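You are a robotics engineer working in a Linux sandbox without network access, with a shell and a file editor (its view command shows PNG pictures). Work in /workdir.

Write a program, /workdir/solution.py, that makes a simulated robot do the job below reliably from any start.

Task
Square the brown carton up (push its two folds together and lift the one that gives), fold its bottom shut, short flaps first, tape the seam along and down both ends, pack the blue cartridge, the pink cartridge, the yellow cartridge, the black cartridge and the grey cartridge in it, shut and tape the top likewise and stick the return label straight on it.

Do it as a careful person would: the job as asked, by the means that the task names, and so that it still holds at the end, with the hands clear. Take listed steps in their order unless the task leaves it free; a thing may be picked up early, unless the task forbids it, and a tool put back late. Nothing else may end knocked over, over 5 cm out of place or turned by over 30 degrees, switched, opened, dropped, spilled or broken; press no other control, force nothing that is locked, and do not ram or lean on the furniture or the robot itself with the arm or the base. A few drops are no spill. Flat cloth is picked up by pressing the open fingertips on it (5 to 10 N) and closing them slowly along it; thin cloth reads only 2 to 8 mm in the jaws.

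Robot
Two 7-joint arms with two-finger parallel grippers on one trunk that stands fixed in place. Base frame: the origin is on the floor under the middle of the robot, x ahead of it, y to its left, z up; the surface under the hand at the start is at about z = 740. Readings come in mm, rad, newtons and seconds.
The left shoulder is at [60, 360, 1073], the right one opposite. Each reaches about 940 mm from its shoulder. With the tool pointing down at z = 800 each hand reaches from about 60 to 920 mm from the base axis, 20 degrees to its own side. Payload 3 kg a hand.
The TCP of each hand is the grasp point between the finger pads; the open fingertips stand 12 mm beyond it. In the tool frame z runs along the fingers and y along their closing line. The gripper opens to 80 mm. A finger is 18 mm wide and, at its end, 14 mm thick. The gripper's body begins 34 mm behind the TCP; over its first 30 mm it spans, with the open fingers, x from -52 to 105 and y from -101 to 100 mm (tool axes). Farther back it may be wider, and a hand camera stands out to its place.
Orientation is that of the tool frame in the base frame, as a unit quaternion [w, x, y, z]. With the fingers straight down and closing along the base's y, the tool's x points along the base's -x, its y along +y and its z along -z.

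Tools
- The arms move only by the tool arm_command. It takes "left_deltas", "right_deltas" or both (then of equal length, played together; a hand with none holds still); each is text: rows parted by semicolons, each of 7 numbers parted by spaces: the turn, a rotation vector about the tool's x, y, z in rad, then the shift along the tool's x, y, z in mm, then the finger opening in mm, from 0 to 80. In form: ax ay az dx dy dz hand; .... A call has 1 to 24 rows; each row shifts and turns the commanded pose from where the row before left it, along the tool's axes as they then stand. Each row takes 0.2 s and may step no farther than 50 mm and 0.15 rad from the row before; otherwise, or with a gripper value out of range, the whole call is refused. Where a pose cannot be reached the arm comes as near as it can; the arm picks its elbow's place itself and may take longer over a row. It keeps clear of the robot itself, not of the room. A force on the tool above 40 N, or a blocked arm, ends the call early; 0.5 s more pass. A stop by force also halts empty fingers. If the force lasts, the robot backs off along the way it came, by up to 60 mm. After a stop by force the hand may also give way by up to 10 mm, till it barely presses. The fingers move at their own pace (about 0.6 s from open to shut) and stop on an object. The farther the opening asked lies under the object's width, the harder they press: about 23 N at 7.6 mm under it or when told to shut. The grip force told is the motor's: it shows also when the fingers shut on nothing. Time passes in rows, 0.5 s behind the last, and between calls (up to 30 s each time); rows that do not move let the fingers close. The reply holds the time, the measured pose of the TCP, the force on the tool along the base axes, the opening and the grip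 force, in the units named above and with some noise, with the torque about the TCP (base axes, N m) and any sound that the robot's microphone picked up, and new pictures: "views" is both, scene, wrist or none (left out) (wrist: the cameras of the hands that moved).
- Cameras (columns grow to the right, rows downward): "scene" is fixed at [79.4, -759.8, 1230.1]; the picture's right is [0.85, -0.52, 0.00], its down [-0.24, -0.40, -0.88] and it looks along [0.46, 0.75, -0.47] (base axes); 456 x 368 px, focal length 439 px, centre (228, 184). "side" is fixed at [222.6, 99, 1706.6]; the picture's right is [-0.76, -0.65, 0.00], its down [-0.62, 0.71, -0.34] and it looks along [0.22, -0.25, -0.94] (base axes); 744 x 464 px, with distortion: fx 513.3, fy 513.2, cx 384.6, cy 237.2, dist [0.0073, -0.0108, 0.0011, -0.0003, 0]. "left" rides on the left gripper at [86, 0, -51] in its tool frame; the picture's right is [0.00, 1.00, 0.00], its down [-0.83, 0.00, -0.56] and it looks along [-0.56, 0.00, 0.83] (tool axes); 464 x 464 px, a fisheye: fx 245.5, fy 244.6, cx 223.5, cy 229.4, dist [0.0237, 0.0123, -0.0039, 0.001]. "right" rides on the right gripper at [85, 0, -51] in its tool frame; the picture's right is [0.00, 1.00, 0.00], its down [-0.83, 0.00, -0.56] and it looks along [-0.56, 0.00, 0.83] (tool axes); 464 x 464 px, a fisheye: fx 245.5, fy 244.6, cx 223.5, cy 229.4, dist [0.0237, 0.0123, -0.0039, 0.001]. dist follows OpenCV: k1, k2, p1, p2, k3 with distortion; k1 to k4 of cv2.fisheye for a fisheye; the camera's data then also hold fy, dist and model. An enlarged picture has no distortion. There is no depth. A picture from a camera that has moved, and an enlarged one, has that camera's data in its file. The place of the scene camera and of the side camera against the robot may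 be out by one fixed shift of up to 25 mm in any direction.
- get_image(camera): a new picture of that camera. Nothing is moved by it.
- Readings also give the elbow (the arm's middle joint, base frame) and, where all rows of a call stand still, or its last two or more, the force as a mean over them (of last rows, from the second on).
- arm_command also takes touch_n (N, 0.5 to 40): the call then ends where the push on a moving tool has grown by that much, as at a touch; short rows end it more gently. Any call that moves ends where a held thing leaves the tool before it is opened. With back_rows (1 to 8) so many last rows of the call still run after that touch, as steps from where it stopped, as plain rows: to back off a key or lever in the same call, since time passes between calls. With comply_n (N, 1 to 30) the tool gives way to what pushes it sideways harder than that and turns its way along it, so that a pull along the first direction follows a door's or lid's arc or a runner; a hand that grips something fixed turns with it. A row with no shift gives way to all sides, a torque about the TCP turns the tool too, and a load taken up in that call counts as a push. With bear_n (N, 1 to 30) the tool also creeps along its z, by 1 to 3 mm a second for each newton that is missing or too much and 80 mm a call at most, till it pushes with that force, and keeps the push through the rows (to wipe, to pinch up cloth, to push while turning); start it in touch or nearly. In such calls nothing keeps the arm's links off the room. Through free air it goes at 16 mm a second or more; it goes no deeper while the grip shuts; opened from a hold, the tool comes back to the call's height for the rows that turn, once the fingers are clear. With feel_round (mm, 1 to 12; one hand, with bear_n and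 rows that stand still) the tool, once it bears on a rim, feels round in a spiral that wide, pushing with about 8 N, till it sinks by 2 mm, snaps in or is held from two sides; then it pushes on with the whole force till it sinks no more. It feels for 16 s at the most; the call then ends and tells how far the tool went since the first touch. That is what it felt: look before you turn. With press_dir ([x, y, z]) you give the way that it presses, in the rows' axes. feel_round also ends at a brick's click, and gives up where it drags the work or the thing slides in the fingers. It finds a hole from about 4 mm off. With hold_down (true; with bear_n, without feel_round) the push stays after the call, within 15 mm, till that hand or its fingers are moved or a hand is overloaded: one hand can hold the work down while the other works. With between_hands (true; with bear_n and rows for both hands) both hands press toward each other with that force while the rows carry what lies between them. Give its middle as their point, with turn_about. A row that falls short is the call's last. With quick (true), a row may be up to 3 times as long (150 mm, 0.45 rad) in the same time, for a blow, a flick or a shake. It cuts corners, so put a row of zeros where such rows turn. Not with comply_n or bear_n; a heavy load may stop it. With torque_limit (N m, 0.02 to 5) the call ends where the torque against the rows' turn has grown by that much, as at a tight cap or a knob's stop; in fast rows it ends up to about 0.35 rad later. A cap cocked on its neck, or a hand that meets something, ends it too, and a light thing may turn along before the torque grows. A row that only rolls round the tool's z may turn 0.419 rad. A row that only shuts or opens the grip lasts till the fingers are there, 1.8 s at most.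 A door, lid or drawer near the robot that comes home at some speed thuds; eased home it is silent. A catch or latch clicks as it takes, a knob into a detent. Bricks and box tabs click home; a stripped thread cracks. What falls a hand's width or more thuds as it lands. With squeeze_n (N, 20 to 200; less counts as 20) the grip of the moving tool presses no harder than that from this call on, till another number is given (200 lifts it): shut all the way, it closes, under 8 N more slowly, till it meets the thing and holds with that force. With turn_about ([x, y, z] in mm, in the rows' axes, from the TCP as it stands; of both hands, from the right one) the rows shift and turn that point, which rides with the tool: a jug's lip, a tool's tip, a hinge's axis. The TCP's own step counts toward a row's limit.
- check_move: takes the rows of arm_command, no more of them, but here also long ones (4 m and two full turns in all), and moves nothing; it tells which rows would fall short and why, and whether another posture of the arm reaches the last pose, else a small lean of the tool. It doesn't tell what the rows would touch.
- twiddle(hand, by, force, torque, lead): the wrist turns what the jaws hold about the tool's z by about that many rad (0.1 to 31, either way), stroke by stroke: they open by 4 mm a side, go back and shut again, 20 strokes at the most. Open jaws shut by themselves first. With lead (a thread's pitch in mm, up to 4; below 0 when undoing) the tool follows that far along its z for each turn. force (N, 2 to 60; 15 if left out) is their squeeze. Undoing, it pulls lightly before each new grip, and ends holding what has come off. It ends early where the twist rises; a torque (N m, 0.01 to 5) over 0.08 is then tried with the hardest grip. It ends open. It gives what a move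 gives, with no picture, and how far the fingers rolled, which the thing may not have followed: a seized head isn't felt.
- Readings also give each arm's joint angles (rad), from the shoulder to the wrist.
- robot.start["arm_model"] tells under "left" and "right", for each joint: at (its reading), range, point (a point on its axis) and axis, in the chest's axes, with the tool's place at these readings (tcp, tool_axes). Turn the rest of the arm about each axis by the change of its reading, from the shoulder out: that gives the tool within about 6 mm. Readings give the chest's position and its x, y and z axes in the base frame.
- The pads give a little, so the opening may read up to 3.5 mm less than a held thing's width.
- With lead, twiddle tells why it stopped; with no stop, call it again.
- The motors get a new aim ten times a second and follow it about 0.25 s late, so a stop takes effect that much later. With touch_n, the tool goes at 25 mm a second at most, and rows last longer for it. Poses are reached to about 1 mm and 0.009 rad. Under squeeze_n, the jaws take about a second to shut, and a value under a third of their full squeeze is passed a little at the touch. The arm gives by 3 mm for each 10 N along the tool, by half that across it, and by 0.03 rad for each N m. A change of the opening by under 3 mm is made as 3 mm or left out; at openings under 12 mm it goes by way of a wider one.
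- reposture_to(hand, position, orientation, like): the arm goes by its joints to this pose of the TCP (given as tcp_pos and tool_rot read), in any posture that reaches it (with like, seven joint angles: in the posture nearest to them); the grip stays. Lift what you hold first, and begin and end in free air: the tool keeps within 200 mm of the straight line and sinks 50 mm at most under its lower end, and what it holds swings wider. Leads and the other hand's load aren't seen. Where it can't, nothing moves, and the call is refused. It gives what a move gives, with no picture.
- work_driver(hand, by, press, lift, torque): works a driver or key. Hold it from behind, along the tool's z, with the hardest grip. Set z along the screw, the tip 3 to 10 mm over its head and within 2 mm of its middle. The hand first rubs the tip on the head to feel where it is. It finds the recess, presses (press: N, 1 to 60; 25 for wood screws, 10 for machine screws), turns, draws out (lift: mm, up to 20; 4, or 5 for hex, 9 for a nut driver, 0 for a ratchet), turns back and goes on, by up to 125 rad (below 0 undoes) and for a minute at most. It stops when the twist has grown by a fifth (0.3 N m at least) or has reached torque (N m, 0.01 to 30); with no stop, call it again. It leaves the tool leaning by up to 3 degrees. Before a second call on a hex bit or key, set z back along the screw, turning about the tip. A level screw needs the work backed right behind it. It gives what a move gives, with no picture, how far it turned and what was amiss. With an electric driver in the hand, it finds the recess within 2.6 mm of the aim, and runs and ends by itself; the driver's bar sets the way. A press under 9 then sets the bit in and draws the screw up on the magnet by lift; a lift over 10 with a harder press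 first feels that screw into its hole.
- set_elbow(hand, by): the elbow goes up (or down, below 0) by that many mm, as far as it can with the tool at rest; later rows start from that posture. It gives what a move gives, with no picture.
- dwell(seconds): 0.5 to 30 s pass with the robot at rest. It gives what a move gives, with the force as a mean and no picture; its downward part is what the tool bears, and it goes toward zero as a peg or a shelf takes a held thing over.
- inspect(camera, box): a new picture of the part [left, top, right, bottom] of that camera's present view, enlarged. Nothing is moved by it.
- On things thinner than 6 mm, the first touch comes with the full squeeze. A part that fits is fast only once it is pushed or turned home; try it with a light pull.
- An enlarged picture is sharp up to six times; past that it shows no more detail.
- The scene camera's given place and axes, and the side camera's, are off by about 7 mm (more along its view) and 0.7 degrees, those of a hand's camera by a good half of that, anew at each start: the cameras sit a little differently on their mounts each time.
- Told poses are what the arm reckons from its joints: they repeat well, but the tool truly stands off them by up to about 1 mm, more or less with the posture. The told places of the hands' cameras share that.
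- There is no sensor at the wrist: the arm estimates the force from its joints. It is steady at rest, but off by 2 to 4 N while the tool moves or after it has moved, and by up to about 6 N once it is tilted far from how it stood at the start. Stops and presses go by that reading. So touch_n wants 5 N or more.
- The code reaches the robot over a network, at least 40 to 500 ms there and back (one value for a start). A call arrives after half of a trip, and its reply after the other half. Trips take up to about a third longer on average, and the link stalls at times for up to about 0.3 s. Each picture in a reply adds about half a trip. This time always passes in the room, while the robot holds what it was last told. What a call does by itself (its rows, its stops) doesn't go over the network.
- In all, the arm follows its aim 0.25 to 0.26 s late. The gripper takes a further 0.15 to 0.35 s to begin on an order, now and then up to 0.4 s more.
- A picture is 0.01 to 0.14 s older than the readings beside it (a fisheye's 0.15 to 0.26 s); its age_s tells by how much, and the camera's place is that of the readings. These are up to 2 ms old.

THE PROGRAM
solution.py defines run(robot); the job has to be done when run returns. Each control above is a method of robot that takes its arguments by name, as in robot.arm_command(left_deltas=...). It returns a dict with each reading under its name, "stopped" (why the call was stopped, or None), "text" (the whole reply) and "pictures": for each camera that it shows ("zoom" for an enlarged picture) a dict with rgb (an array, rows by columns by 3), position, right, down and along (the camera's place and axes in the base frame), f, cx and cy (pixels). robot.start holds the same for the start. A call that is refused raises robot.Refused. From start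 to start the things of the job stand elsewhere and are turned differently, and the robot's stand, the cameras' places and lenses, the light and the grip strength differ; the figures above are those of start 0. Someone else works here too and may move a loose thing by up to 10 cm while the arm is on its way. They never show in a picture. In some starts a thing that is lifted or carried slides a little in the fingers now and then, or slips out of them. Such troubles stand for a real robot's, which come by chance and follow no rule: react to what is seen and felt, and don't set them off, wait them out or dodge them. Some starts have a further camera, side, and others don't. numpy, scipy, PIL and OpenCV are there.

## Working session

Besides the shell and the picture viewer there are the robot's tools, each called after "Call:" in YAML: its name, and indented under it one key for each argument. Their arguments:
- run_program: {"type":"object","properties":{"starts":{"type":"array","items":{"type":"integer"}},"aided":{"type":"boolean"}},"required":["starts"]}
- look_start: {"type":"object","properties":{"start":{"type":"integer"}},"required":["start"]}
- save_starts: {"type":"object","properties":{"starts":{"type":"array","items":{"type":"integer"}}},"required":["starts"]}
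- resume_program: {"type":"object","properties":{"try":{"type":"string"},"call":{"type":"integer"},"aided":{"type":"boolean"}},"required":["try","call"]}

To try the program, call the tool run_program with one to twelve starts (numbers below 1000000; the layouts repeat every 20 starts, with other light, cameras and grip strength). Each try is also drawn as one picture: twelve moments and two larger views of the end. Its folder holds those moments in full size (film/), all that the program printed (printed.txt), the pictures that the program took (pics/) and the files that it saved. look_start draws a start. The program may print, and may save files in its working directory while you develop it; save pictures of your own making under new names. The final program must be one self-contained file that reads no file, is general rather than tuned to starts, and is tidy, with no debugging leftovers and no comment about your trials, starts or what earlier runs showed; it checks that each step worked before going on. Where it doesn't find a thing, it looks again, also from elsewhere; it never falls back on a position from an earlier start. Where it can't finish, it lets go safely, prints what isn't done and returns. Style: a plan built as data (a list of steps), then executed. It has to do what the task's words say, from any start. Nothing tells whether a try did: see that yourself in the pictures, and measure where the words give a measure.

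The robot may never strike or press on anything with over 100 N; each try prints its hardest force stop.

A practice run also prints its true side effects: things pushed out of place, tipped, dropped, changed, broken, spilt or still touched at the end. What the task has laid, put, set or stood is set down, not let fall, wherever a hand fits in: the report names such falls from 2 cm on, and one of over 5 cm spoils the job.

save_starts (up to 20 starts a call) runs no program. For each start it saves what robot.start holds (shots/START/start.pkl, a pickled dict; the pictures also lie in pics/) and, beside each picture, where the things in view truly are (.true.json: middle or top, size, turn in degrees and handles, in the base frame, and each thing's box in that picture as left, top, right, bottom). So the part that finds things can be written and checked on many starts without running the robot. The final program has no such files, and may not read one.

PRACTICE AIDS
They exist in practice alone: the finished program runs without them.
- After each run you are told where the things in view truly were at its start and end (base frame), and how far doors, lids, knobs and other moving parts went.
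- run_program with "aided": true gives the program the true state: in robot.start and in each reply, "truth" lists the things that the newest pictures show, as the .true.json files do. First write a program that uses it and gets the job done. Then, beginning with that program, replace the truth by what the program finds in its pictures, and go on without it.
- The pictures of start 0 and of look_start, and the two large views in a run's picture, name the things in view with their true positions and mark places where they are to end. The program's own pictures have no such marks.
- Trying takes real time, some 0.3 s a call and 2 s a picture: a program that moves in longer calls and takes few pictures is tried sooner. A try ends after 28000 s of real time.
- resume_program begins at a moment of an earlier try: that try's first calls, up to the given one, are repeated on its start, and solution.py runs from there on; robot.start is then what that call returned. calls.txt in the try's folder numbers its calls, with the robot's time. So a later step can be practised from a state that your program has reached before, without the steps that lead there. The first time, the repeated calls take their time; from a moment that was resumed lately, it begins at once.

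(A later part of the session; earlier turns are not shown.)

```bash
cd /workdir; cat src/a_base.py src/b_arms.py src/f_run.py
```

```text
"""Square up a flat carton, tape its bottom, pack five cartridges, tape its top and label it.

Lengths are in mm, angles in degrees and forces in N, all in the robot's base frame.
"""
import itertools
from collections import Counter, namedtuple

import cv2
import numpy as np
from scipy.optimize import least_squares
from scipy.spatial.transform import Rotation

# ------------------------------------------------------------------ sizes

TABLE = 740.0
SAFE = TABLE + 330                  # a hand at this height clears everything on the table
LENGTH, WIDTH, DEPTH = 220.0, 150.0, 102.0      # the carton between its creases
CARD, FLAP = 3.5, 75.0              # thickness of the card, length of a flap
RIM_INVERTED = TABLE + FLAP + DEPTH     # creases of the upper long flaps, bottom up
RIM_UPRIGHT = TABLE + CARD + DEPTH - 2      # the same, standing on its shut bottom
FLOOR = TABLE + 2 * CARD            # inside the upright carton
SHORT_DROP = 4.0                    # the short flaps are creased this much lower
CARTRIDGE = np.array([84.0, 24.0, 40.0])
STICKER = np.array([6.5, 0.0, 0.0]), np.array([61.0, 24.0, 31.0])      # middle and size, on both sides of it
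CHIP = np.array([-31.0, 0.0, 0.0]), np.array([12.0, 12.0, 40.0])        # the same, on its top
HANDLE = 20.0                       # width of the top of the tape gun's handle
HANDLE_HEIGHT = 29.0                # of its middle, while the gun lies on its side plate
LABEL = np.array([100.0, 64.0])
LABEL_HEIGHT = TABLE + 75           # of the label in its feeder
TIP = 12.0                          # the fingertips stand this far beyond the TCP
FINGER = 14.0                       # thickness of a fingertip
WRIST = 210.0, 88.0                 # the wrist's middle lies this far behind the TCP and off the tool's axis
REACH = 700.0                       # from the shoulder to the wrist's middle
CAMERA = np.array([86.0, 0.0, -51.0])       # in the tool frame
CAMERA_TILT = 34.0                  # its view leans this far from the fingers toward the tool's -x
COLOURS = ('blue', 'pink', 'yellow', 'black', 'grey')
ATTEMPTS = 4                        # at any one step
HANDS = ('left', 'right')
SIDE = {'left': -1, 'right': 1}
PARKED = {'left': np.array([480, 400, SAFE + 20]), 'right': np.array([400, -650, SAFE + 20])}
X, Y, Z = np.eye(3)


class Trouble(Exception):
    """A step did not work."""


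def require(condition, complaint):
    if not condition:
        raise Trouble(complaint)


# ------------------------------------------------------------------ geometry

def sin(angle):
    return np.sin(np.radians(angle))


def cos(angle):
    return np.cos(np.radians(angle))


def wrap(angle, period=360):
    return (angle + period / 2) % period - period / 2


def unit(vector):
    return np.asarray(vector, float) / np.linalg.norm(vector)


def heading(yaw):
    return np.array([cos(yaw), sin(yaw), 0.0])


def yaw_of(vector):
    return np.degrees(np.arctan2(vector[1], vector[0]))


def turn(axis, angle):
    return Rotation.from_rotvec(unit(axis) * np.radians(angle)).as_matrix()


def rotation_vector(matrix):
    return Rotation.from_matrix(matrix).as_rotvec()


def axes(z, x):
    """Orientation with the given z axis and its x axis as near to x as can be."""
    z = unit(z)
    y = unit(np.cross(z, x))
    return np.column_stack([np.cross(y, z), y, z])


def leaning(toward, tilt, x):
    """Orientation of a hand that points down and leans its wrist toward a direction."""
    return axes(-Z * cos(tilt) - toward * sin(tilt), x)


def sweep(start, end, step):
    return np.linspace(start, end, int(np.ceil(abs(end - start) / step)) + 1)


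class Place(namedtuple('Place', 'x y yaw')):
    """A place on the table with its axes: u along the yaw and w to the left of it."""

    @property
    def u(self):
        return heading(self.yaw)

    @property
    def w(self):
        return heading(self.yaw + 90)

    def at(self, u=0.0, w=0.0, z=0.0):
        return np.array([self.x, self.y, z]) + self.u * u + self.w * w

    def shifted(self, u=0.0, w=0.0, yaw=0.0):
        return Place(*self.at(u, w)[:2], self.yaw + yaw)

    def toward(self, other, share):
        return Place(*(a + (b - a) * share for a, b in zip(self, other)))

    def distance(self, other):
        return np.hypot(self.x - other.x, self.y - other.y)

    def near(self, other, distance, angle):
        return self.distance(other) < distance and abs(wrap(self.yaw - other.yaw)) < angle


class Pose(namedtuple('Pose', 'p R grip')):
    """Position, orientation and opening of a hand."""

    def moved(self, shift):
        return self._replace(p=self.p + shift)

    def raised(self, height):
        return self.moved(Z * max(0.0, height - self.p[2]))

    def opened(self, grip):
        return self._replace(grip=grip)

    def point(self, local):
        return self.p + self.R @ local


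class Block(namedtuple('Block', 'p R size')):
    """Middle, axes and size of a square block."""

    def corners(self):
        return self.p + (np.array(list(itertools.product((-0.5, 0.5), repeat=3))) * self.size) @ self.R.T

    def distances(self, points):
        beyond = np.abs((points - self.p) @ self.R) - self.size / 2
        return np.linalg.norm(np.maximum(beyond, 0), axis=1) + np.minimum(beyond.max(1), 0)


def standing(place, length, width, low, high):
    return Block(place.at(z=(low + high) / 2), turn(Z, place.yaw), np.array([length, width, high - low]))


def pose_with(local, point, R, grip):
    """The pose that puts a point given in the tool frame on a point in the room."""
    return Pose(point - R @ np.asarray(local, float), R, grip)


def tips_on(point, R, grip, normal):
    """The pose in which both fingertips touch a surface with their edges on both sides of a point."""
    edge = -8 * np.clip(normal @ R[:, 0] / 0.15, -1, 1)
    return pose_with((edge, 0, TIP - 1), point, R, grip)


def by_hand(pairs):
    """Turn a list of {hand: pose} into {hand: list of poses}."""
    return {hand: [pair[hand] for pair in pairs] for hand in pairs[0]}


# ------------------------------------------------------------------ arms

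class Kinematics:
    """Chooses postures of one arm that stay away from its joint limits."""

    def __init__(self, model, chest):
        self.rest = np.array(model['at'])
        self.points = np.array(model['point']) + chest
        self.axes = np.array([unit(axis) for axis in model['axis']])
        self.tcp = np.array(model['tcp']) + chest
        self.tool = np.array(model['tool_axes']).T
        self.low, self.high = np.array(model['range']).T
        self.skew = np.array([np.cross(np.eye(3), axis) for axis in self.axes])

    def forward(self, q):
        """Tool position and orientation, joint points and joint axes for a stack of postures."""
        angle = (q - self.rest)[..., None, None]
        turns = np.eye(3) + np.sin(angle) * self.skew + (1 - np.cos(angle)) * (self.skew @ self.skew)
        R, shift, points, directions = np.tile(np.eye(3), (len(q), 1, 1)), np.zeros((len(q), 3)), [], []
        for i, point in enumerate(self.points):
            points.append(R @ point + shift)
            directions.append(R @ self.axes[i])
            R = R @ turns[:, i]
            shift = points[-1] - R @ point
        return R @ self.tcp + shift, R @ self.tool, np.stack(points, 1), np.stack(directions, 1)

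    def strain(self, q):
        """How awkward the postures are, and the gradient of that."""
        near = np.maximum(0, 0.6 - (q - self.low)) - np.maximum(0, 0.6 - (self.high - q))
        gradient = -6 * near
        gradient[:, 2] += 0.4 * q[:, 2]
        return 3 * (near ** 2).sum(1) + 0.2 * q[:, 2] ** 2, gradient

    def solve(self, pose, q, rounds):
        for k in range(rounds):
            p, R, points, directions = self.forward(q)
            error = np.c_[(pose.p - p) / 300, rotation_vector(pose.R @ R.transpose(0, 2, 1))]
            Jt = np.concatenate([np.cross(directions, p[:, None] - points) / 300, directions], 2)
            J = Jt.transpose(0, 2, 1)
            inverse = Jt @ np.linalg.inv(J @ Jt + 1e-3 * np.eye(6))
            step = inverse @ error[..., None]
            if k < rounds - 4:
                step -= 0.25 * (np.eye(7) - inverse @ J) @ self.strain(q)[1][..., None]
            step = step[..., 0]
            step *= np.minimum(1, 0.4 / (np.abs(step).max(1, keepdims=True) + 1e-9))
            q = np.clip(q + step, self.low + 0.02, self.high - 0.02)
        return q, self.strain(q)[0] + 100 * np.linalg.norm(error, axis=1)

    def posture(self, poses):
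        """The best posture in which to begin a path, and the worst strain along the path."""
        wrist = poses[0].point(-200 * Z) - self.points[0]
        swing = np.arctan2(wrist[1], wrist[0]) * self.axes[0, 2]
        seeds = [[swing, 0.3, 0, 2, bend, 1.2, roll] for bend in (-1.3, 0, 1.3) for roll in (-2.6, -0.8, 1.0)]
        first, worst = self.solve(poses[0], np.array(seeds), 40)
        q = first
        for pose in poses[1:]:
            q, strain = self.solve(pose, q, 16)
            worst = np.maximum(worst, strain)
        return first[worst.argmin()], worst.min()


class Arms:
    """Moves the hands through poses and keeps track of what they were told."""

    def __init__(self, robot):
        self.robot = robot
        self.reading = robot.start
        chest = np.array(robot.start['chest position'], float)
        self.kinematics = {hand: Kinematics(robot.start['arm_model'][hand], chest) for hand in HANDS}
        self.aim = {hand: self.pose(hand) for hand in HANDS}

    def pose(self, hand):
        quaternion = np.roll(self.reading[hand + '_tool_rot'], -1)
        return Pose(np.array(self.reading[hand + '_tcp_pos'], float),
                    Rotation.from_quat(quaternion).as_matrix(), self.width(hand))

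    def width(self, hand):
        return float(np.clip(self.reading[hand + '_grip_width'], 0, 80))

    def force(self, hand):
        return np.array(self.reading[hand + '_wrist_force'], float)

    def shoulder(self, hand):
        return self.kinematics[hand].points[0]

    def strain(self, **paths):
        return max(self.kinematics[hand].posture(path)[1] for hand, path in paths.items())

    def carrying_strain(self, hand, taking, putting):
        """The strain along two paths, plus how far the wrist has to unwind on its way from one to the other."""
        (first, strain), (second, more) = (self.kinematics[hand].posture(path) for path in (taking, putting))
        return strain + more + abs((second - first)[[4, 6]].sum())

    def rows(self, paths, step, swing):
        """Cut the paths into rows of equal count for all hands."""
        rows = {hand: [] for hand in paths}
        now = {hand: self.aim[hand] for hand in paths}
        for goals in zip(*paths.values()):
            goals = dict(zip(paths, goals))
            turns = {hand: rotation_vector(now[hand].R.T @ goals[hand].R) for hand in paths}
            count = int(np.ceil(max(max(np.linalg.norm(goals[hand].p - now[hand].p) / step,
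                                        np.linalg.norm(turns[hand]) / swing, 1) for hand in paths)))
            for hand, goal in goals.items():
                R, part = now[hand].R, turns[hand] / count
                for _ in range(count):
                    rows[hand].append([*part, *R.T @ (goal.p - now[hand].p) / count, goal.grip])
                    R = R @ Rotation.from_rotvec(part).as_matrix()
            now = goals
        return rows

    def move(self, step=40, swing=0.14, hold=0, touch=None, slack=6, **paths):
        """Move one hand or both through poses. With touch, tell whether they met something."""
        paths = {hand: [path] if isinstance(path, Pose) else list(path) for hand, path in paths.items()}
        rows = self.rows(paths, step, swing)
        for hand, path in paths.items():
            rows[hand] += [[0] * 6 + [path[-1].grip]] * hold
        options = {'touch_n': touch} if touch else {}
        for i in range(0, len(rows[hand]), 24):
            text = {hand + '_deltas': ';'.join(' '.join('%.5f' % v for v in row) for row in rows[hand][i:i + 24])
                    for hand in paths}
            self.reading = self.robot.arm_command(views='none', **text, **options)
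            if self.reading['stopped']:
                for hand in HANDS:
                    grip = rows[hand][i][-1] if hand in paths else self.aim[hand].grip
                    self.aim[hand] = self.pose(hand).opened(grip)
                require(touch and 'as much as was asked' in self.reading['stopped'], self.reading['stopped'])
                return True
        for hand, path in paths.items():
            self.aim[hand] = path[-1]
        short = [hand for hand in paths if self.shortfall(hand) > slack]
        require(not short, 'the %s hand fell short of its pose' % ' and the '.join(short))
        return False

    def shortfall(self, hand):
        """How far a hand is from its aim, beyond what it gives under load. Its aim follows if it is far."""
        pose, aim = self.pose(hand), self.aim[hand]
        give = np.linalg.norm(self.force(hand))
        miss = max(np.linalg.norm(pose.p - aim.p) - 0.5 * give,
                   75 * np.linalg.norm(rotation_vector(pose.R.T @ aim.R)) - 0.25 * give)
        if miss > 6:
            self.aim[hand] = pose.opened(aim.grip)
        return miss

    def shift(self, shift, *hands, **options):
        return self.move(**{hand: self.aim[hand].moved(shift) for hand in hands}, **options)

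    def wait(self, seconds):
        self.reading = self.robot.dwell(seconds=seconds)

    def grip(self, hand, opening):
        self.move(**{hand: self.aim[hand].opened(opening)}, hold=4)
        return self.width(hand)

    def within_reach(self, hand, pose):
        """The pose, drawn toward the shoulder as far as it has to be for the arm to reach it with ease."""
        for _ in range(40):
            arm = pose.point(-WRIST[0] * Z) - self.shoulder(hand)
            along = arm @ pose.R[:, 2]
            if np.hypot(along, np.sqrt(arm @ arm - along ** 2) - WRIST[1]) < REACH:
                break
            pose = pose.moved(-5 * unit(arm * [1, 1, 0]))
        return pose

    def climb(self, hand, pose, height):
        """The way up from a pose to a height."""
        return [self.within_reach(hand, pose.raised(z)) for z in np.linspace(pose.p[2], height, 5)[1:]]

    def rise(self, *hands, height=SAFE):
        low = {hand: self.climb(hand, self.aim[hand], height) for hand in hands if self.aim[hand].p[2] < height - 1}
        if low:
            self.move(**low, step=48, slack=80)

    def swing_to(self, hand, pose, posture):
        """Go by the joints to a pose, in a posture like the given one. Tell whether there is a way."""
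        quaternion = np.roll(Rotation.from_matrix(pose.R).as_quat(), 1)
        grip = self.aim[hand].grip
        try:
            self.reading = self.robot.reposture_to(hand=hand, position=pose.p.tolist(),
                                                   orientation=quaternion.tolist(), like=posture.tolist())
        except self.robot.Refused:
            return False
        if self.reading['stopped']:
            self.aim[hand] = self.pose(hand).opened(grip)
            raise Trouble(self.reading['stopped'])
        self.aim[hand] = pose.opened(grip)
        return self.shortfall(hand) <= 6

    def swing_level(self, hand, pose, posture, cuts=2):
        """Swing to a pose; where the hand would stray or sink on the way, make two swings of it."""
        kinematics, start = self.kinematics[hand], self.aim[hand].p
        halfway = (posture + self.reading[hand + '_joint angles'])[None] / 2
        p, R = (part[0] for part in kinematics.forward(halfway)[:2])
        middle = (start + pose.p) / 2
        if not cuts or np.linalg.norm(p - middle) < 160 and p[2] > min(start[2], pose.p[2]) - 35:
            return self.swing_to(hand, pose, posture)
        stop = self.within_reach(hand, Pose(p + (middle - p) / 3, R, 0).raised(middle[2]))
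        self.swing_level(hand, stop, kinematics.solve(stop, halfway, 4)[0][0], cuts - 1)
        return self.swing_level(hand, pose, posture, cuts - 1)

    def travel(self, hand, pose, then):
        """Swing to a pose in a posture that suits the poses that follow."""
        posture, _ = self.kinematics[hand].posture([pose, *then[::max(1, len(then) // 8)], then[-1]])
        return self.swing_level(hand, pose, posture)

    def bring(self, height=SAFE, **paths):
        """Bring the hands through free air to the beginnings of their paths, but no lower than height."""
        self.rise(*paths, height=height)
        goals = {hand: self.within_reach(hand, path[0].raised(height)) for hand, path in paths.items()}
        waiting = list(paths)
        for aside in (0, 0, 80, 80, 160, 160):
            waiting = [hand for hand in waiting
                       if not self.travel(hand, goals[hand].moved(-SIDE[hand] * aside * Y), paths[hand])]
        if any(np.linalg.norm(self.aim[hand].p - goal.p) > 1 for hand, goal in goals.items()):
            self.move(**goals, slack=20 if waiting else 60)

    def approach(self, height=SAFE, **paths):
        """Bring the hands over the beginnings of their paths and down onto them."""
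        self.bring(height, **paths)
        self.move(**{hand: self.climb(hand, path[0], height)[-2::-1] + path[:1] for hand, path in paths.items()},
                  step=30, hold=1)

    def park(self, *hands):
        homes = {hand: Pose(PARKED[hand], axes(-Z, -X), self.aim[hand].grip) for hand in hands}
        self.bring(**{hand: [home] for hand, home in homes.items() if np.linalg.norm(self.aim[hand].p - home.p) > 1})


def carry_out(job, plan, index=0):
    """Go through the plan; after trouble let go and take it up again. Returns the steps that are not done."""
    failures, skipped = Counter(), []
    while index < len(plan):
        step = plan[index]
        try:
            step.action(job, *step.arguments)
            index += 1
        except (Trouble, job.arms.robot.Refused) as trouble:
            print('Could not %s: %s' % (step.name, trouble))
            failures[index] += 1
            for _ in range(3):
                try:
                    job.let_go()
                    break
                except (Trouble, job.arms.robot.Refused) as trouble:
                    print('While letting go: %s' % trouble)
            if failures[index] < ATTEMPTS:
                index -= step.back
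            elif step.needed:
                break
            else:
                skipped.append(step)
                index += 1
    return skipped + plan[index:]


def run(robot):
    left = carry_out(Job(robot), PLAN)
    print('Not done: ' + '; '.join(step.name for step in left) if left else 'The carton is packed, taped and labelled.')
```

```bash
cd /workdir; sed -n 272,345p src/e_job.py; cat xdrop.py; cat dr.sh; cat lg.sh
```

```text
        arms.approach(right=[pinch.moved(-90 * pinch.R[:, 2]).opened(pinch.grip + 23), pinch, *over])
        self.close_on_gun(pinch)
        self.put_back = lay
        arms.move(right=up + over, step=14, swing=0.06, slack=300)
        lay()
        self.put_back = None
        return goal

    def find_gun(self):
        """See just how the gun lies in its place. If it lies elsewhere or has fallen, fetch it first."""
        for _ in range(7):
            self.arms.park('left')
            guess, self.gun = self.gun, None
            if guess and guess.near(self.gun_home, 50, 15):
                view, = self.eyes.scan('right', [gun_lying(guess, GUN_GRASP, 170).opened(80)])
                self.gun = match_gun(view, guess)
                if self.gun and self.gun.near(guess, 15, 10) and self.gun.near(self.gun_home, 50, 15):
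                    return
            else:
                self.gun = self.fetch_gun()
        raise Trouble('the gun does not lie in its place')

    def gun_way(self, place):
        aloft = self.taping_place().at(z=TABLE + 450) - Y * 260
        return gun_raising(place, self.grasp, aloft, self.working_yaw(aloft))

    def take_gun(self):
        arms = self.arms
        if not self.gun:
            self.find_gun()
        self.slide_to(self.taping_place())
        self.find_gun()
        require(self.carton.place.near(self.taping_place(), 22, 7), 'the carton had to make way for the gun')
        arms.move(right=gun_lying(self.gun, GUN_GRASP, 50).opened(45))
        self.close_on_gun(gun_lying(self.gun, GUN_GRASP).opened(22))
        self.put_back, self.grasp = self.lay_gun_down, GUN_GRASP
        way, self.gun = self.gun_way(self.gun), None
        arms.move(right=way[0], step=6)
        arms.move(right=way[1:], step=14, swing=0.06, slack=100)
        require(self.gun_sits_well(), 'the gun has slipped')

    def gun_sits_well(self):
        """Note how the gun has turned between the fingers, and tell whether it can still be worked."""
        droop = np.clip(gun_droop(self.eyes.view('right'), self.arms.pose('right')), -10, 22)
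        self.grasp = self.grasp._replace(R=leaning(-X, droop, -X))
        return 17 < self.arms.width('right') < 26 and -10 < droop < 12

    def tape(self):
        """Shut the long flaps and tape them together, then run the tape up one end, along and down the other."""
        arms, carton = self.arms, self.carton
        box, rim, start = carton.place, carton.rim, min(carton.near, carton.far, 74)
        self.hopes = [carton.with_flaps(short=90, long=90)]

        def poses(stations):
            return [gun_working(box, rim, self.grasp, *station) for station in stations]

        def run(*stations, step, swing=0.14):
            arms.move(right=poses(stations), step=step, swing=swing, hold=2)
            require(17 < arms.width('right') < 27, 'the gun has turned in the fingers')

        def bear_on_seam(hanging):
            for height in range(19, 0, -3):
                run((-104, height, 5), step=3)
                push = arms.force('right')[2] - hanging
                if push > 7:
                    self.grasp = self.grasp.moved(-X * (height - 10 + (push - 11) / 3))
                    return
            raise Trouble('the roller does not meet the seam')

        def along_and_down():
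            run((-104, 10, 5), (106, 10, 5), step=8)
            run((106, 22, 5), (END + 6, 22, 65), (END + 6, -6, 65), step=10)
            run((END - 4, -12, 65), step=3)

def extra(job, robot):
    arms = job.arms; rnd = np.random.default_rng(int(abs(job.gun_home.x * 1000 + job.spot.y)) + DEV.get('seed', 0)); res = []
    for k in range(6):
        if not job.put_back: break
        try:
            way = job.gun_way(job.gun_home)
            if rnd.random() < 0.7: arms.move(right=arms.aim['right'].moved([*rnd.uniform(-25, 25, 2), rnd.uniform(-20, 60)]), slack=100)
            else: arms.move(right=way[-1:rnd.integers(1, 5):-1], step=14, swing=0.06, slack=100)
            z = arms.aim['right'].p[2]
            try: arms.grip('right', 30)
            except Trouble: pass
            job.put_back = None; job.let_go()
        except Trouble as e:
            print('DROP trouble', e); job.put_back = None; job.let_go()
        print('#D%d drop from %d @%d' % (k, z, robot.n)); n = robot.n
        open('state_%d.bin' % (100 + k), 'wb').write(snapshot(job, robot))
        left = carry_out(job, [PLAN[7]]); res.append((robot.n - n, len(left)))
        pickle.dump((LOG, job.eyes.mounts, job.eyes.whites), open('log.pkl', 'wb'))
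    DEV['fails'] = DEV.get('fails', []) + res
#!/bin/bash
for d in runs/$1*; do echo "== ${d#runs/}"; awk '/^#D/{printf "\n %s z%s",$1,$4; n=0} /FALLEN/{n++; if(n<=2){s=$0; sub(/^ */,"",s); sub(/FALLEN /,"",s); sub(/true /,"T",s); gsub(/  +/," ",s); gsub(/\[ /,"[",s); sub(/ err.*/,"",s); if(n>1 || s!~/None/) sub(/ T.*/,"",s); printf " | %s",s}} /^Could not/{s=$0; sub(/^[^:]*: /,"",s); if(s!=last) printf " !%s",substr(s,1,28); last=s} END{print ""}' $d/printed.txt | grep -v '^$'; done
#!/bin/bash
# lg.sh RUN FROM TO [f]  : log between step headers; f keeps the force lines
f=$(ls -d runs/$1* | head -1)/printed.txt
sed -n "/^#$2 /,/^#$3 /p" $f | sed 's/ g[0-9.]*\( \|$\)/&/g; s/  */ /g; s/\[ /[/g; s/the force on the tool passed its limit at/LIMIT/; s/ (the readings are.*//' | cut -c1-150 | grep -v '^ *$' | if [ -z "$4" ]; then grep -v 'F\[' ; else cat; fi
```

```bash
cd /workdir; grep -n "class Gun" src/c_eyes.py; sed -n '/^class Gun(/,/^def match_label/p' src/c_eyes.py | head -220
```

```text
361:class Gun(namedtuple('Gun', 'x y yaw height slope roll', defaults=(HANDLE_HEIGHT, 0, 0))):
392:class GunChart(Chart):
class Gun(namedtuple('Gun', 'x y yaw height slope roll', defaults=(HANDLE_HEIGHT, 0, 0))):
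    """The tape gun: where its handle's middle is, how the handle points to the head, and its roll about the handle.

    Its own frame lies on the table under that middle while it rests on its side plate, as it should.
    """

    @property
    def place(self):
        return Place(*self[:3])

    @property
    def rest(self):
        """The roll of the side that it rests on."""
        return wrap(90 * round(self.roll / 90))

    @property
    def frame(self):
        R = turn(Z, self.yaw) @ turn(Y, -self.slope) @ turn(X, self.roll)
        return Pose(self.place.at(z=TABLE + self.height) - R[:, 2] * HANDLE_HEIGHT, R, 0)

    def lies_well(self):
        return self.rest == 0 and abs(self.slope) < 4 and abs(wrap(self.roll)) < 8

    def holding(self, grasp):
        return Pose(self.frame.point(grasp.p), self.frame.R @ grasp.R, 0)

    def shape(self, *parts):
        frame = self.frame
        return [frame.p + part @ frame.R.T for part in parts or (GUN_HANDLE, GUN_HUB)]


class GunChart(Chart):
    """A chart that draws the green parts of a gun, but for what its side plate and its tape hide."""

    def draw(self, gun):
        frame = gun.frame
        side = (self.p - frame.p) @ frame.R[:, 2]
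        if side > 0:
            return super().draw(gun.shape(GUN_HANDLE, GUN_BOSS, *[GUN_HUB] * int(side > 54)))
        return super().draw(gun.shape(GUN_HANDLE, GUN_BOSS, GUN_AXLE)) * (1 - super().draw(gun.shape(GUN_PLATE)))


def handle_shape(place):
    return [standing(place, 120, 22, TABLE + 15, TABLE + 42).corners()]


def feeder_block(feeder):
    return standing(feeder, 120, 118, TABLE, LABEL_HEIGHT - 3)


def cartridge_shape(place):
    return [standing(place, *CARTRIDGE[:2], TABLE, TABLE + CARTRIDGE[2]).corners()]


def cartridge_marks():
    """Points on a cartridge's edges as (point, direction, normal, normal), and on its paint as (point, normal)."""
    edges, paint = [], []
    for (along, out, aside), s, t in itertools.product(itertools.permutations((X, Y, Z)), (-1, 1), (-1, 1)):
        for share in (-0.36, -0.12, 0.12, 0.36):
            spot, normal = along * share + (out * s + aside * t) / 2, out * s
            if out.argmax() < aside.argmax():
                edges.append((spot * CARTRIDGE, along * CARTRIDGE, normal, aside * t))
            if out is Y:
                edges.append((STICKER[0] + spot * STICKER[1], along * STICKER[1] * 0.6, normal, normal))
            if normal[2] > 0 and abs(share) < 0.2:
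                edges.append((CHIP[0] + spot * CHIP[1], along * 40, normal, normal))
            if abs(share) < 0.2:
                paint.append(((spot + along * share) * CARTRIDGE - 3 * aside * t, normal * (along @ CARTRIDGE)))
    return (np.float32(marks).transpose(1, 0, 2) for marks in (edges, paint))


EDGES, PAINT = cartridge_marks()
RESTING = np.eye(3), turn(X, 90), turn(Y, 90)
FLIPS = np.array([np.eye(3)] * 9 + [turn(axis, 180) for axis in (X, Y, Z)])
POLISHING = (3.5, 42, 24, 6), (2, 20, 30, 8), (1, 8, 40, 10), (0.6, 5, 60, 8)    # blur, poses kept, tries, rounds


class Sketch(Chart):
    """A chart that also holds the edges, as complex numbers that turn twice as fast as the edges do."""

    def __init__(self, view, colour, place, half):
        super().__init__(view, colour, place, TABLE + 30, half, 1)
        light = cv2.GaussianBlur(np.log(self.rgb + 0.15), None, 0.8)
        edges = -((np.gradient(light, axis=0) + 1j * np.gradient(light, axis=1)) ** 2).mean(-1)
        contrast = np.sqrt(np.abs(edges)) + 1e-6
        edges *= self.clear / contrast / (contrast + 0.03)
        layers = np.float32(np.dstack([edges.real, edges.imag, self.mask, self.clear]))
        self.layers = {blur: cv2.GaussianBlur(layers, None, blur) for blur, *_ in POLISHING}

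    def cast(self, points):
        rays = points - np.float32(self.p)
        origin = np.float32(self.p - self.corner)
        return origin[:2] - rays[..., :2] * (origin[2] / rays[..., 2:])

    def read(self, spots, blur):
        return np.moveaxis(cv2.remap(self.layers[blur], spots[..., ::-1].copy(), None, cv2.INTER_LINEAR), -1, 0)

    def support(self, p, R, blur):
        """For a stack of cartridge poses: the edges found, the edges in sight, the paint found, the paint in sight."""
        p, back, eye = p[:, None], R.transpose(0, 2, 1), (np.float32(self.p) - p[:, None]) @ R
        points = p + EDGES[0] @ back
        spots = self.cast(points)
        along = (self.cast(points + 0.01 * EDGES[1] @ back) - spots).view(np.complex64)[..., 0]
        length = np.abs(along) * (np.maximum(*(((eye - EDGES[0]) * normal).sum(-1) for normal in EDGES[2:])) > 10)
        real, imaginary, _, clear = self.read(spots, blur)
        edge = ((real + 1j * imaginary) * (np.conj(along) / (np.abs(along) + 1e-9)) ** 2).real
        area = np.maximum(((eye - PAINT[0]) * PAINT[1]).sum(-1), 0) / 6000
        paint = self.read(self.cast(p + PAINT[0] @ back), blur)[2:]
        return np.array([edge * length, clear * length]).sum(-1), (paint * area).sum(-1)


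# ------------------------------------------------------------------ finding the things

def match_carton(views, guesses, spot, gun):
    """How well the best of the guessed states of the carton can be made to fit the views, and that fit."""
    results = []
    for guess in guesses:
        level = guess.rim - 30 if guess.rim else TABLE + 8 + WIDTH / 2 * sin(guess.shear)
        coarse, fine = ([CardChart(view, spot, level, mm, gun) for view in views] for mm in (5, 2))
        carton = guess.centred(search(coarse, lambda middle: guess.centred(middle).shape(),
                                      spot, guess.place.yaw + np.arange(-48, 49, 8)))
        spread = [50, 50, 20] + [6] * (len(carton.numbers()) - 3)
        for charts, blurs in ((coarse, (15, 7)), (fine, (3, 1.5))):
            carton = carton.with_numbers(fit(charts, lambda numbers: guess.with_numbers(numbers).shape(),
                                             carton.numbers(), spread, blurs))
        results.append((np.mean([chart.agreement(carton.shape()) for chart in fine]), carton))
    return max(results, key=lambda result: result[0])


def rough_place(views, colour, shape, centre, z, reach, yaws):
    return search([Chart(view, colour, centre, z, reach, 4) for view in views], shape, centre, yaws)


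def match_gun(view, spot):
    """The place of the gun if it lies near a spot as it should, or None."""
    place = rough_place([view], green, lambda place: Gun(*place).shape(), spot, TABLE + 44, 320, range(-180, 180, 8))
    chart = Chart(view, green, place.shifted(50), TABLE + 44, 170, 1)
    gun = Gun(*fit([chart], lambda numbers: Gun(*numbers).shape(), place, [50, 50, 20]))
    return gun.place if min(chart.agreement([part]) for part in gun.shape()) > 0.55 else None


def match_fallen_gun(views, spot):
    """The gun near a spot, whichever way it rests or leans, or None."""
    handle = rough_place(views, green, handle_shape, spot, TABLE + 30, 260, range(0, 180, 8))
    coarse, fine = ([GunChart(view, green, handle, TABLE + 35, 220, mm) for view in views] for mm in (4, 1.5))
    tape = [Chart(view, brown, handle, TABLE + 35, 220, 4) for view in views]

    def fitted(guess, charts, blurs):
        gun = Gun(*fit(charts, Gun._make, guess, [30, 30, 10, 3, 2, 2], blurs))
        lean = np.subtract(gun[3:], [*GUN_RESTS[gun.rest], gun.rest])
        shown = np.mean([np.average(chart.mask, weights=chart.draw(gun.shape(GUN_ROLL)) + 1e-6) for chart in tape])
        misfit = np.mean([(chart.misfit(gun, 4) ** 2).sum() for chart in charts])
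        return misfit + (wrap(lean) ** 2).sum() / 4 + 1500 * soft(shown, 0.25, 0), gun

    guesses = [Gun(*handle.shifted(yaw=yaw), *rest, roll) for yaw in (0, 180) for roll, rest in GUN_RESTS.items()]
    rough = sorted(fitted(guess, coarse, (10, 5)) for guess in guesses)
    _, gun = min(fitted(guess, fine, (4, 2)) for _, guess in rough[:3])
    return gun if np.mean([chart.agreement(gun) for chart in fine]) > 0.5 else None


def gun_droop(view, hand):
    """How far the gun has turned between the fingers: its butt then nears the camera and looks wider."""
    width = 0.1
    for side in (-1, 1):
        points = np.array([[hand.point((x, side * y, -13)) for y in np.arange(0.1, 30, 0.2)] for x in (66, 70, 74)])
        rgb = view.sample(points)[0]
        r, g, _ = shares(rgb)
        tint, dark = soft(g - r, 0.04, 0.12), soft(rgb[..., 0], 0.06, 0.03)     # its middle is dark when very near
        paint = np.minimum.accumulate(np.maximum(tint, dark), 1) * tint * soft(rgb[..., 1] - rgb[..., 0], 0.015, 0.04)
        width += np.median(np.maximum.accumulate(paint[:, ::-1], 1).sum(1)) * 0.2
    return np.degrees(np.arctan(0.46 * (1 - HANDLE / width)))


def match_cartridge(views, colour, spot, reach, others):
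    """The cartridge of a colour that stands, lies or leans near a spot, outside the other things, or None."""
    sketches = [Sketch(view, INKS[colour], spot, reach + 130) for view in views]

    def rate(p, R, blur):
        shape, p, R = p.shape[:-1], np.float32(p.reshape(-1, 3)), np.float32(R.reshape(-1, 3, 3))
        edge, paint = sum(np.array(sketch.support(p, R, blur)) for sketch in sketches)
        tilt = np.degrees(np.arccos(np.minimum(1, np.abs(R[:, 2]).max(1))))
        afloat = np.abs(p[:, 2] - np.abs(R[:, 2]) @ CARTRIDGE / 2 - TABLE - 3)
        score = edge[0] / (edge[1] + 5) * (0.3 + paint[0] / (paint[1] + 2))
        score *= 1 - 0.06 * soft(tilt, 0, 8) - 0.02 * np.sqrt(np.maximum(0, afloat - 2))
        for other in others:
            score *= soft(other.distances(p), 1, 8)
        return score.reshape(shape)

    starts = []
    for rest in RESTING:
        points = grid(spot, TABLE + 5 + np.abs(rest[2]) @ CARTRIDGE / 2, reach, 6)
        turns = [turn(Z, yaw) @ rest for yaw in range(0, 180, 12)]
        scores = np.array([rate(points, np.tile(R, (points.size // 3, 1, 1)), POLISHING[0][0]) for R in turns])
        best = np.float32(scores.max(0))
        peaks = sorted(zip(*np.nonzero(best == cv2.dilate(best, np.ones((3, 3))))), key=lambda peak: -best[peak])
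        starts += [(points[peak], turns[scores.argmax(0)[peak]]) for peak in peaks[:14]]
    p, R = (np.array(part) for part in zip(*starts))
    random = np.random.default_rng(0)
    for blur, kept, tries, rounds in POLISHING:
        best = np.argsort(-rate(p, R, blur))[:kept]
        p, R = p[best], R[best]
        for _ in range(rounds):
            shifts, swings = random.normal(size=(2, tries, len(p), 3)) * random.random((tries, len(p), 1)) * blur
            turns = Rotation.from_rotvec(swings.reshape(-1, 3) / 20).as_matrix().reshape(tries, -1, 3, 3)
            p, R = np.r_[[p], p + 1.2 * shifts], np.r_[[R], turns @ R @ random.choice(FLIPS, (tries, len(R)))]
            scores = rate(p, R, blur)
            best = scores.argmax(0), np.arange(scores.shape[1])
            p, R, score = p[best], R[best], scores[best]
    return Block(p[score.argmax()], R[score.argmax()], CARTRIDGE) if score.max() > 0.45 else None


def match_label(views, spot, z=LABEL_HEIGHT):
```

```bash
cd /workdir; ./dr.sh 106 | cut -c1-260; sed -n '/^class Eyes/,$p' src/c_eyes.py; grep -n "GUN_" src/c_eyes.py | head -20
```

```text
== 106_start0
 #D0 z1098 | 165 [284 -536 340 29 -1 -1]
 #D1 z1163 | 214 [674 -428 244 20 3 -178] | 249 [476 -527 350 29 -1 0]
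 #D2 z1223 | 298 [619 -607 196 21 2 -181] | 330 [476 -527 350 29 -1 0]
 #D3 z1184 | 379 [714 -505 181 33 22 -90]
 #D4 z1194 | 434 [747 -525 211 22 3 -181] | 465 [477 -527 350 29 -1 0] !stopped in row 11 (right han !stopped in row 9 (right hand !stopped in row 9 (right hand !stopped in row 9 (right hand
== 106_start1
 !stopped in row 11 (right han !the carton did not slide alo
 #D0 z1221 | 216 [635 -693 184 23 2 -181]
 #D1 z1098 | 274 [280 -644 340 30 -1 -1]
 #D2 z1232 | 324 [612 -523 186 29 -2 -2]
 #D3 z1133 | 376 [289 -471 302 30 -1 -1] | 406 [289 -470 302 31 -1 -1] !stopped in row 7 (right hand !stopped in row 6 (right hand
 #D4 z1178 | 512 [651 -787 169 24 2 -178]
 #D5 z1163 | 570 [603 -553 213 19 2 -179]
== 106_start10
 !stopped in row 10 (right han !the carton did not slide alo
 #D0 z1222 | 204 [759 -535 175 30 -2 -1]
 #D1 z1175 | 256 [685 -699 206 30 -1 -178] !stopped in row 3 (right hand | 292 [473 -628 327 31 0 -1]
 #D2 z1163 | 342 [639 -527 206 22 2 -181] !stopped in row 22 (right han | 382 [470 -604 0 30 0 0]
 #D3 z1181 | 432 [612 -553 152 30 -2 0]
 #D4 z1051 | 498 [382 -547 316 32 -1 0]
 #D5 z1231 | 548 [580 -451 193 31 -1 -2] | 578 [580 -451 194 30 -1 -2]
== 106_start11
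 !stopped in row 5 (right hand | 176 [409 -636 355 28 0 0]
 #D0 z1248 | 212 [742 -657 200 21 2 -182] | 243 [473 -641 356 28 0 0]
 #D1 z1230 | 328 [650 -587 174 28 -1 -2]
 #D2 z1219 | 380 [696 -689 183 22 1 -183] !stopped in row 4 (right hand | 404 [603 -495 261 26 0 0]
 #D3 z1051 | 457 [369 -624 334 29 -1 -1] !stopped in row 13 (right han | 506 [422 -764 21 27 0 0] !stopped in row 20 (right han !the right hand fell short of
== 106_start13
 #D0 z1184 | 165 [734 -532 222 28 -1 -179] !the right hand fell short of | 208 [406 -486 337 29 -1 0] !the gun does not lie in its 
== 106_start15
 #D0 z1214 | 178 [702 -646 197 23 2 -182] | 209 [413 -640 347 31 -1 0]
 #D1 z1210 | 259 [633 -569 168 30 -1 -2]
 #D2 z1196 | 311 [759 -561 164 31 -2 1] !the fingers met something on | 328 [759 -561 164 31 -2 0]
 #D3 z1203 | 380 [679 -455 186 31 -2 -2]
 #D4 z1248 | 432 [682 -492 184 31 -2 -2]
 #D5 z1179 | 484 [563 -537 173 30 -1 -2]
== 106_start17
 !stopped in row 8 (right hand | 177 [419 -583 351 29 0 0]
 #D0 z1183 | 213 [743 -728 169 30 -1 -179] !the right hand fell short of | 229 [743 -728 169 30 -1 -178]
== 106_start19
 #D0 z1219 | 166 [675 -418 191 30 -2 0]
 #D1 z1133 | 218 [359 -369 258 30 -1 2] | 253 [379 -372 250 29 -1 1]
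 #D2 z1249 | 316 [702 -431 181 31 -2 0]
 #D3 z1207 | 368 [757 -534 184 35 21 -91]
 #D4 z1190 | 419 [657 -582 193 22 2 -182] | 450 [467 -539 354 30 -1 0]
 #D5 z1212 | 500 [652 -573 199 22 2 -181] | 532 [466 -539 354 29 -1 -1]
== 106_start2
 #D0 z1200 | 166 None T[541 -552 827] y-164 t90 | 173 None !the tape gun is not to be se
== 106_start3
 | 33 [638 -609 2 31 -1 0]
 #D0 z1224 | 191 [694 -863 163 20 4 -182] !the right hand fell short of | 207 [694 -863 162 19 4 -182]
== 106_start4
 #D0 z1221 | 165 [749 -724 187 22 3 -181] !the right hand fell short of | 181 [749 -724 187 22 3 -181]
== 106_start7
 #D0 z1208 | 177 [681 -480 170 30 -2 -2]
 #D1 z1185 | 228 [710 -480 182 30 -2 -3]
 #D2 z1245 | 279 [717 -500 186 32 -2 -2]
 #D3 z1196 | 330 [713 -480 164 29 -2 -1]
 #D4 z1187 | 381 [705 -511 168 30 -2 -3]
 #D5 z1244 | 432 [702 -660 176 29 0 -176] !stopped in row 19 (right han | 467 [507 -554 342 29 -1 -1]
class Eyes:
    """Finds the things with the hands' cameras."""

    def __init__(self, robot, arms):
        self.robot, self.arms = robot, arms
        self.mounts = {hand: np.zeros(6) for hand in HANDS}
        self.whites = {hand: np.ones(3) for hand in HANDS}
        self.views = {}

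    def view(self, hand):
        picture = self.robot.get_image(camera=hand)['pictures'][hand]
        return View(picture, self.arms.width(hand), self.mounts[hand], self.whites[hand])

    def look(self, **poses):
        self.arms.bring(**{hand: [pose] for hand, pose in poses.items()})
        self.arms.move(**{hand: self.arms.within_reach(hand, pose) for hand, pose in poses.items()}, slack=60)
        return {hand: self.view(hand) for hand in poses}

    def survey(self):
        """Look over the table from four sides, and learn from that how the cameras sit and see."""
        self.mounts = {hand: np.zeros(6) for hand in HANDS}
        self.whites = {hand: np.ones(3) for hand in HANDS}
        rounds = [self.look(left=looking(Place(600, 100, yaw), back, height, 0),
                            right=looking(Place(600, -300, yaw), back, height, 0))
                  for yaw, back, height in ((50, 280, 450), (0, 280, 500), (-50, 280, 450), (0, 20, 480))]
        views = {hand: [pair[hand] for pair in rounds] for hand in HANDS}
        self.mounts = find_mounts(views, {hand: self.arms.pose(hand) for hand in HANDS})
        self.whites = {hand: white_of(views[hand][-1]) for hand in HANDS}
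        return {hand: [View(view.picture, 80, self.mounts[hand], self.whites[hand]) for view in views[hand]]
                for hand in HANDS}

    def from_side(self, hand, spot):
        """A look across a spot from the hand's own side, as steep as the arm can reach."""
        for more in range(0, 300, 30):
            pose = looking(spot._replace(yaw=90 * SIDE[hand] - 15), 230 + more, 510 - more / 3)
            if self.arms.within_reach(hand, pose) is pose:
                break
        return pose

    def carton(self, guesses, gun):
        """The carton, seen from its left and its right, in the one of the guessed states that fits best."""
        spots = surroundings(guesses[0].middle, 120)
        for _ in range(6):
            spot = spots.pop(0)
            self.views = self.look(**{hand: self.from_side(hand, spot) for hand in HANDS})
            agreement, carton = match_carton(self.views.values(), guesses, spot, gun)
            if agreement > 0.45 and carton.middle.distance(spot) < 45:
                return carton
            if agreement > 0.3 and carton.middle.distance(spot) >= 45:
                spots.insert(0, carton.middle)
            if not spots:
                break
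        raise Trouble('the carton is not to be seen as it should be')

    def scan(self, hand, poses):
        poses = [self.arms.within_reach(hand, pose) for pose in poses]
        self.arms.bring(**{hand: poses})
        views = []
        for pose in poses:
            self.arms.move(**{hand: pose}, slack=60)
            views.append(self.view(hand))
        return views

    def find(self, name, hand, guess, poses_for, match, near=15, where=lambda place: place):
        """Hover over a thing till it is seen where it was expected; look round for it if it is gone."""
        spots = surroundings(guess, 110)
        for _ in range(8):
            require(spots, 'the %s is not to be seen' % name)
            spot = spots.pop(0)
            thing = match(self.scan(hand, poses_for(spot)), spot)
            if thing and where(thing).near(spot, near, 10):
                return thing
            if thing:
                spots.insert(0, where(thing))
        raise Trouble('the %s does not stay in its place' % name)

    def gun(self, carton):
        """The gun, wherever and however it lies on the right of the carton: from afar, then from three sides."""
        spot = Place(carton.x + 80, carton.y - 180, 0)
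        views = self.scan('right', [looking(spot.shifted(w=w), 20, 480) for w in (-130, 130)])
        handle = rough_place(views, green, handle_shape, spot, TABLE + 30, 420, range(0, 180, 8))
        return self.find('tape gun', 'right', handle._replace(yaw=0), from_three_sides, match_fallen_gun, 100,
                         lambda gun: gun.place.shifted(60)._replace(yaw=0))
353:GUN_HUB, GUN_AXLE, GUN_ROLL = round_hub(36.3, 54), round_hub(36.3, 4), round_hub(51, 5, 53)
354:GUN_HANDLE = np.array([(a, side * b, HANDLE_HEIGHT + up * z) for a in (-65, 63) for side in (-1, 1) for up in (-1, 1)
356:GUN_BOSS = solid([43, -9, 3], 20 * X, 18 * Y, 12 * Z)
357:GUN_PLATE = np.array([(47, 39, 0), (151, 39, 0), (232, -35, 0), (226, -45, 0), (47, -14, 0)])
358:GUN_RESTS = {0: (HANDLE_HEIGHT, 0), -180: (23, 4), -90: (36, 21), 90: (19, 7)}     # height and slope, by roll
389:        return [frame.p + part @ frame.R.T for part in parts or (GUN_HANDLE, GUN_HUB)]
399:            return super().draw(gun.shape(GUN_HANDLE, GUN_BOSS, *[GUN_HUB] * int(side > 54)))
400:        return super().draw(gun.shape(GUN_HANDLE, GUN_BOSS, GUN_AXLE)) * (1 - super().draw(gun.shape(GUN_PLATE)))
510:        lean = np.subtract(gun[3:], [*GUN_RESTS[gun.rest], gun.rest])
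511:        shown = np.mean([np.average(chart.mask, weights=chart.draw(gun.shape(GUN_ROLL)) + 1e-6) for chart in tape])
515:    guesses = [Gun(*handle.shifted(yaw=yaw), *rest, roll) for yaw in (0, 180) for roll, rest in GUN_RESTS.items()]
```

```bash
cd /workdir; sed -n '/^#D3/,$p' runs/106_start11/printed.txt | sed 's/  */ /g; s/\[ /[/g; s/the force on the tool passed its limit at/LIMIT/; s/ (the readings are.*//' | cut -c1-170 | grep -v '^ *$' | head -90
```

```text
#D3 drop from 1051 @445
 446 r [556 -641 1141] F[1 1 -1] g29.8 RP 
 447 r [556 -641 1141] F[1 1 -1] g80.0 
 449 r [556 -381 1141] F[0 0 -1] g80.0 
 451 r [359 -578 1087] F[1 2 -1] g80.0 RP 
 452 r [359 -578 1087] F[2 2 -1] g80.0 
 454 r [323 -615 1088] F[2 3 0] g80.0 
 456 r [344 -661 1088] F[0 2 -2] g80.0 
 457 FALLEN [369 -624 334 29 -1 -1] true [454 -644 769] y-26 t0 err [-1 -1 -1] 0
 458 r [418 -648 1070] F[0 2 0] g80.0 RP 
 459 r [418 -647 859] F[0 2 1] g44.9 
 460 r [417 -647 770] F[1 3 1] g44.9 
 461 r [417 -647 770] F[2 3 1] g22.1/26 
 462 r [417 -647 1060] F[0 3 -4] g21.8/27 
 463 r [470 -640 1109] F[-2 2 -4] g21.8/26 
 464 r [470 -640 1109] F[-2 2 -3] g21.8/26 
 465 r [471 -640 1110] F[-1 1 -4] g21.8/26 RP 
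 466 r [470 -640 870] F[1 3 -4] g21.8/26 
 467 r [471 -640 795] F[1 2 -2] g21.8/26 
 468 r [470 -640 771] F[1 4 -2] g22.1/26 stopped in row 11 (right hand): the force on the tool changed by as much as was asked; the commanded pose now 
 469 r [471 -640 771] F[0 1 1] g44.9 
 470 r [470 -640 831] F[1 1 -2] g44.9 
 471 r [474 -640 1070] F[3 2 0] g44.9 
 472 r [471 -639 1070] F[5 2 -2] g44.9 RP 
 473 r [471 -639 940] F[1 2 -1] g79.8 
 474 gun (418 -636 -3) err -0.6 -0.7 0.6
 475 r [470 -639 1070] F[1 0 1] g79.8 
 476 l [472 -192 1199] F[-1 0 1] g79.6 RP 
 477 r [398 -469 1199] F[2 0 1] g79.8 RP 
 478 l [472 -192 1199] F[-1 0 1] g79.6 r [398 -469 1199] F[2 0 1] g79.8 
 480 carton 0.74 (435 -330 -142) s89 L52 54 S94 86 err 0.5 0.1 -0.5 | wall 89 52 53 88 90
 481 l [480 400 1090] F[0 0 -1] g79.6 RP 
 482 r [472 -640 1070] F[1 2 0] g79.8 RP 
 483 r [472 -639 940] F[0 1 1] g79.8 
 484 gun (417 -636 -3) err -0.9 -0.9 0.5
 485 r [472 -639 820] F[2 2 1] g44.9 
 486 r [472 -639 770] F[1 2 4] g44.9 
 487 r [472 -639 770] F[1 2 6] g21.8/26 
 488 r [471 -639 800] F[0 1 -5] g21.8/26 
 489 r [470 -636 975] F[0 1 0] g0.0/14 stopped in row 13 (right hand): the held thing left the tool; the commanded pose is now the measured one
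Could not take the tape gun for the bottom: stopped in row 13 (right hand): the held thing left the tool; the commanded pose is now the measured one
 490 r [469 -636 1248] F[3 2 1] g0.0/14 
 491 l [480 400 1140] F[0 1 -2] g79.6 
 492 r [469 -636 1247] F[3 2 1] g14.1 
 493 l [480 400 1090] F[-2 0 2] g79.6 RP 
 494 r [400 -651 1090] F[0 2 1] g14.1 RP 
 495 r [556 -640 1141] F[0 2 0] g14.1 RP 
 496 r [556 -640 1141] F[0 1 0] g79.8 
 498 r [556 -381 1141] F[2 0 1] g79.8 
 500 r [411 -723 1087] F[2 3 1] g79.8 RP 
 501 r [411 -722 1087] F[2 2 1] g79.8 
 503 r [375 -759 1088] F[0 2 0] g79.8 
 505 r [396 -805 1088] F[0 2 1] g79.8 
 506 FALLEN [422 -764 21 27 0 0] true [496 -717 769] y21 t0 err [-1 -2 -3] -0
 507 r [473 -745 1070] F[0 2 1] g79.8 RP 
 508 r [473 -745 858] F[1 3 3] g44.9 
 509 r [473 -745 768] F[2 1 1] g44.9 
 510 r [473 -745 768] F[2 2 1] g22.1/25 
 511 r [472 -746 1061] F[1 4 -5] g21.8/26 
 512 r [470 -639 1109] F[1 2 -3] g21.8/26 
 513 r [470 -639 1109] F[0 2 -4] g21.8/26 
 514 r [471 -639 1110] F[0 2 -4] g21.8/26 RP 
 515 r [470 -640 870] F[3 3 -4] g21.8/26 
 516 r [471 -639 795] F[0 3 -3] g21.8/26 
 517 r [471 -639 769] F[1 2 -3] g21.8/26 stopped in row 11 (right hand): the force on the tool changed by as much as was asked; the commanded pose now 
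 518 r [471 -639 769] F[0 3 -1] g44.9 
 519 r [470 -639 828] F[1 0 -1] g44.9 
 520 r [474 -640 1071] F[0 3 -1] g44.9 
 521 r [471 -640 1070] F[2 1 -1] g44.9 RP 
 522 r [471 -639 940] F[1 1 0] g79.8 
 523 gun (417 -636 -4) err -0.9 -1.1 0.5
 524 r [471 -639 1070] F[2 1 -1] g79.8 
 525 l [472 -191 1199] F[0 0 -1] g79.6 RP 
 526 r [397 -470 1199] F[1 2 1] g79.8 RP 
 527 l [472 -191 1199] F[0 0 0] g79.6 r [397 -470 1199] F[1 2 1] g79.8 
 529 carton 0.74 (435 -330 -141) s89 L52 54 S90 87 err 0.6 0.0 -0.5 | wall 89 52 53 88 90
 530 l [480 400 1090] F[1 0 -1] g79.6 RP 
 531 r [472 -639 1070] F[2 3 1] g79.8 RP 
 532 r [471 -640 941] F[0 2 2] g79.8 
 533 gun (417 -636 -4) err -1.0 -1.1 0.5
 534 r [472 -640 821] F[2 3 2] g44.9 
 535 r [471 -640 770] F[2 2 2] g44.9 
 536 r [471 -640 770] F[0 2 1] g21.8/26 
 537 r [471 -640 800] F[2 0 -6] g21.8/26 
 538 r [463 -629 1055] F[1 3 -1] g0.0/18 stopped in row 20 (right hand): the held thing left the tool; the commanded pose is now the measured one
Could not take the tape gun for the bottom: stopped in row 20 (right hand): the held thing left the tool; the commanded pose is now the measured one
 539 r [463 -629 1247] F[1 2 0] g0.0/19 
 540 l [480 400 1141] F[0 0 0] g79.6 
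 541 r [463 -629 1247] F[1 2 1] g14.1 
 542 l [480 400 1090] F[1 -1 0] g79.6 RP 
```

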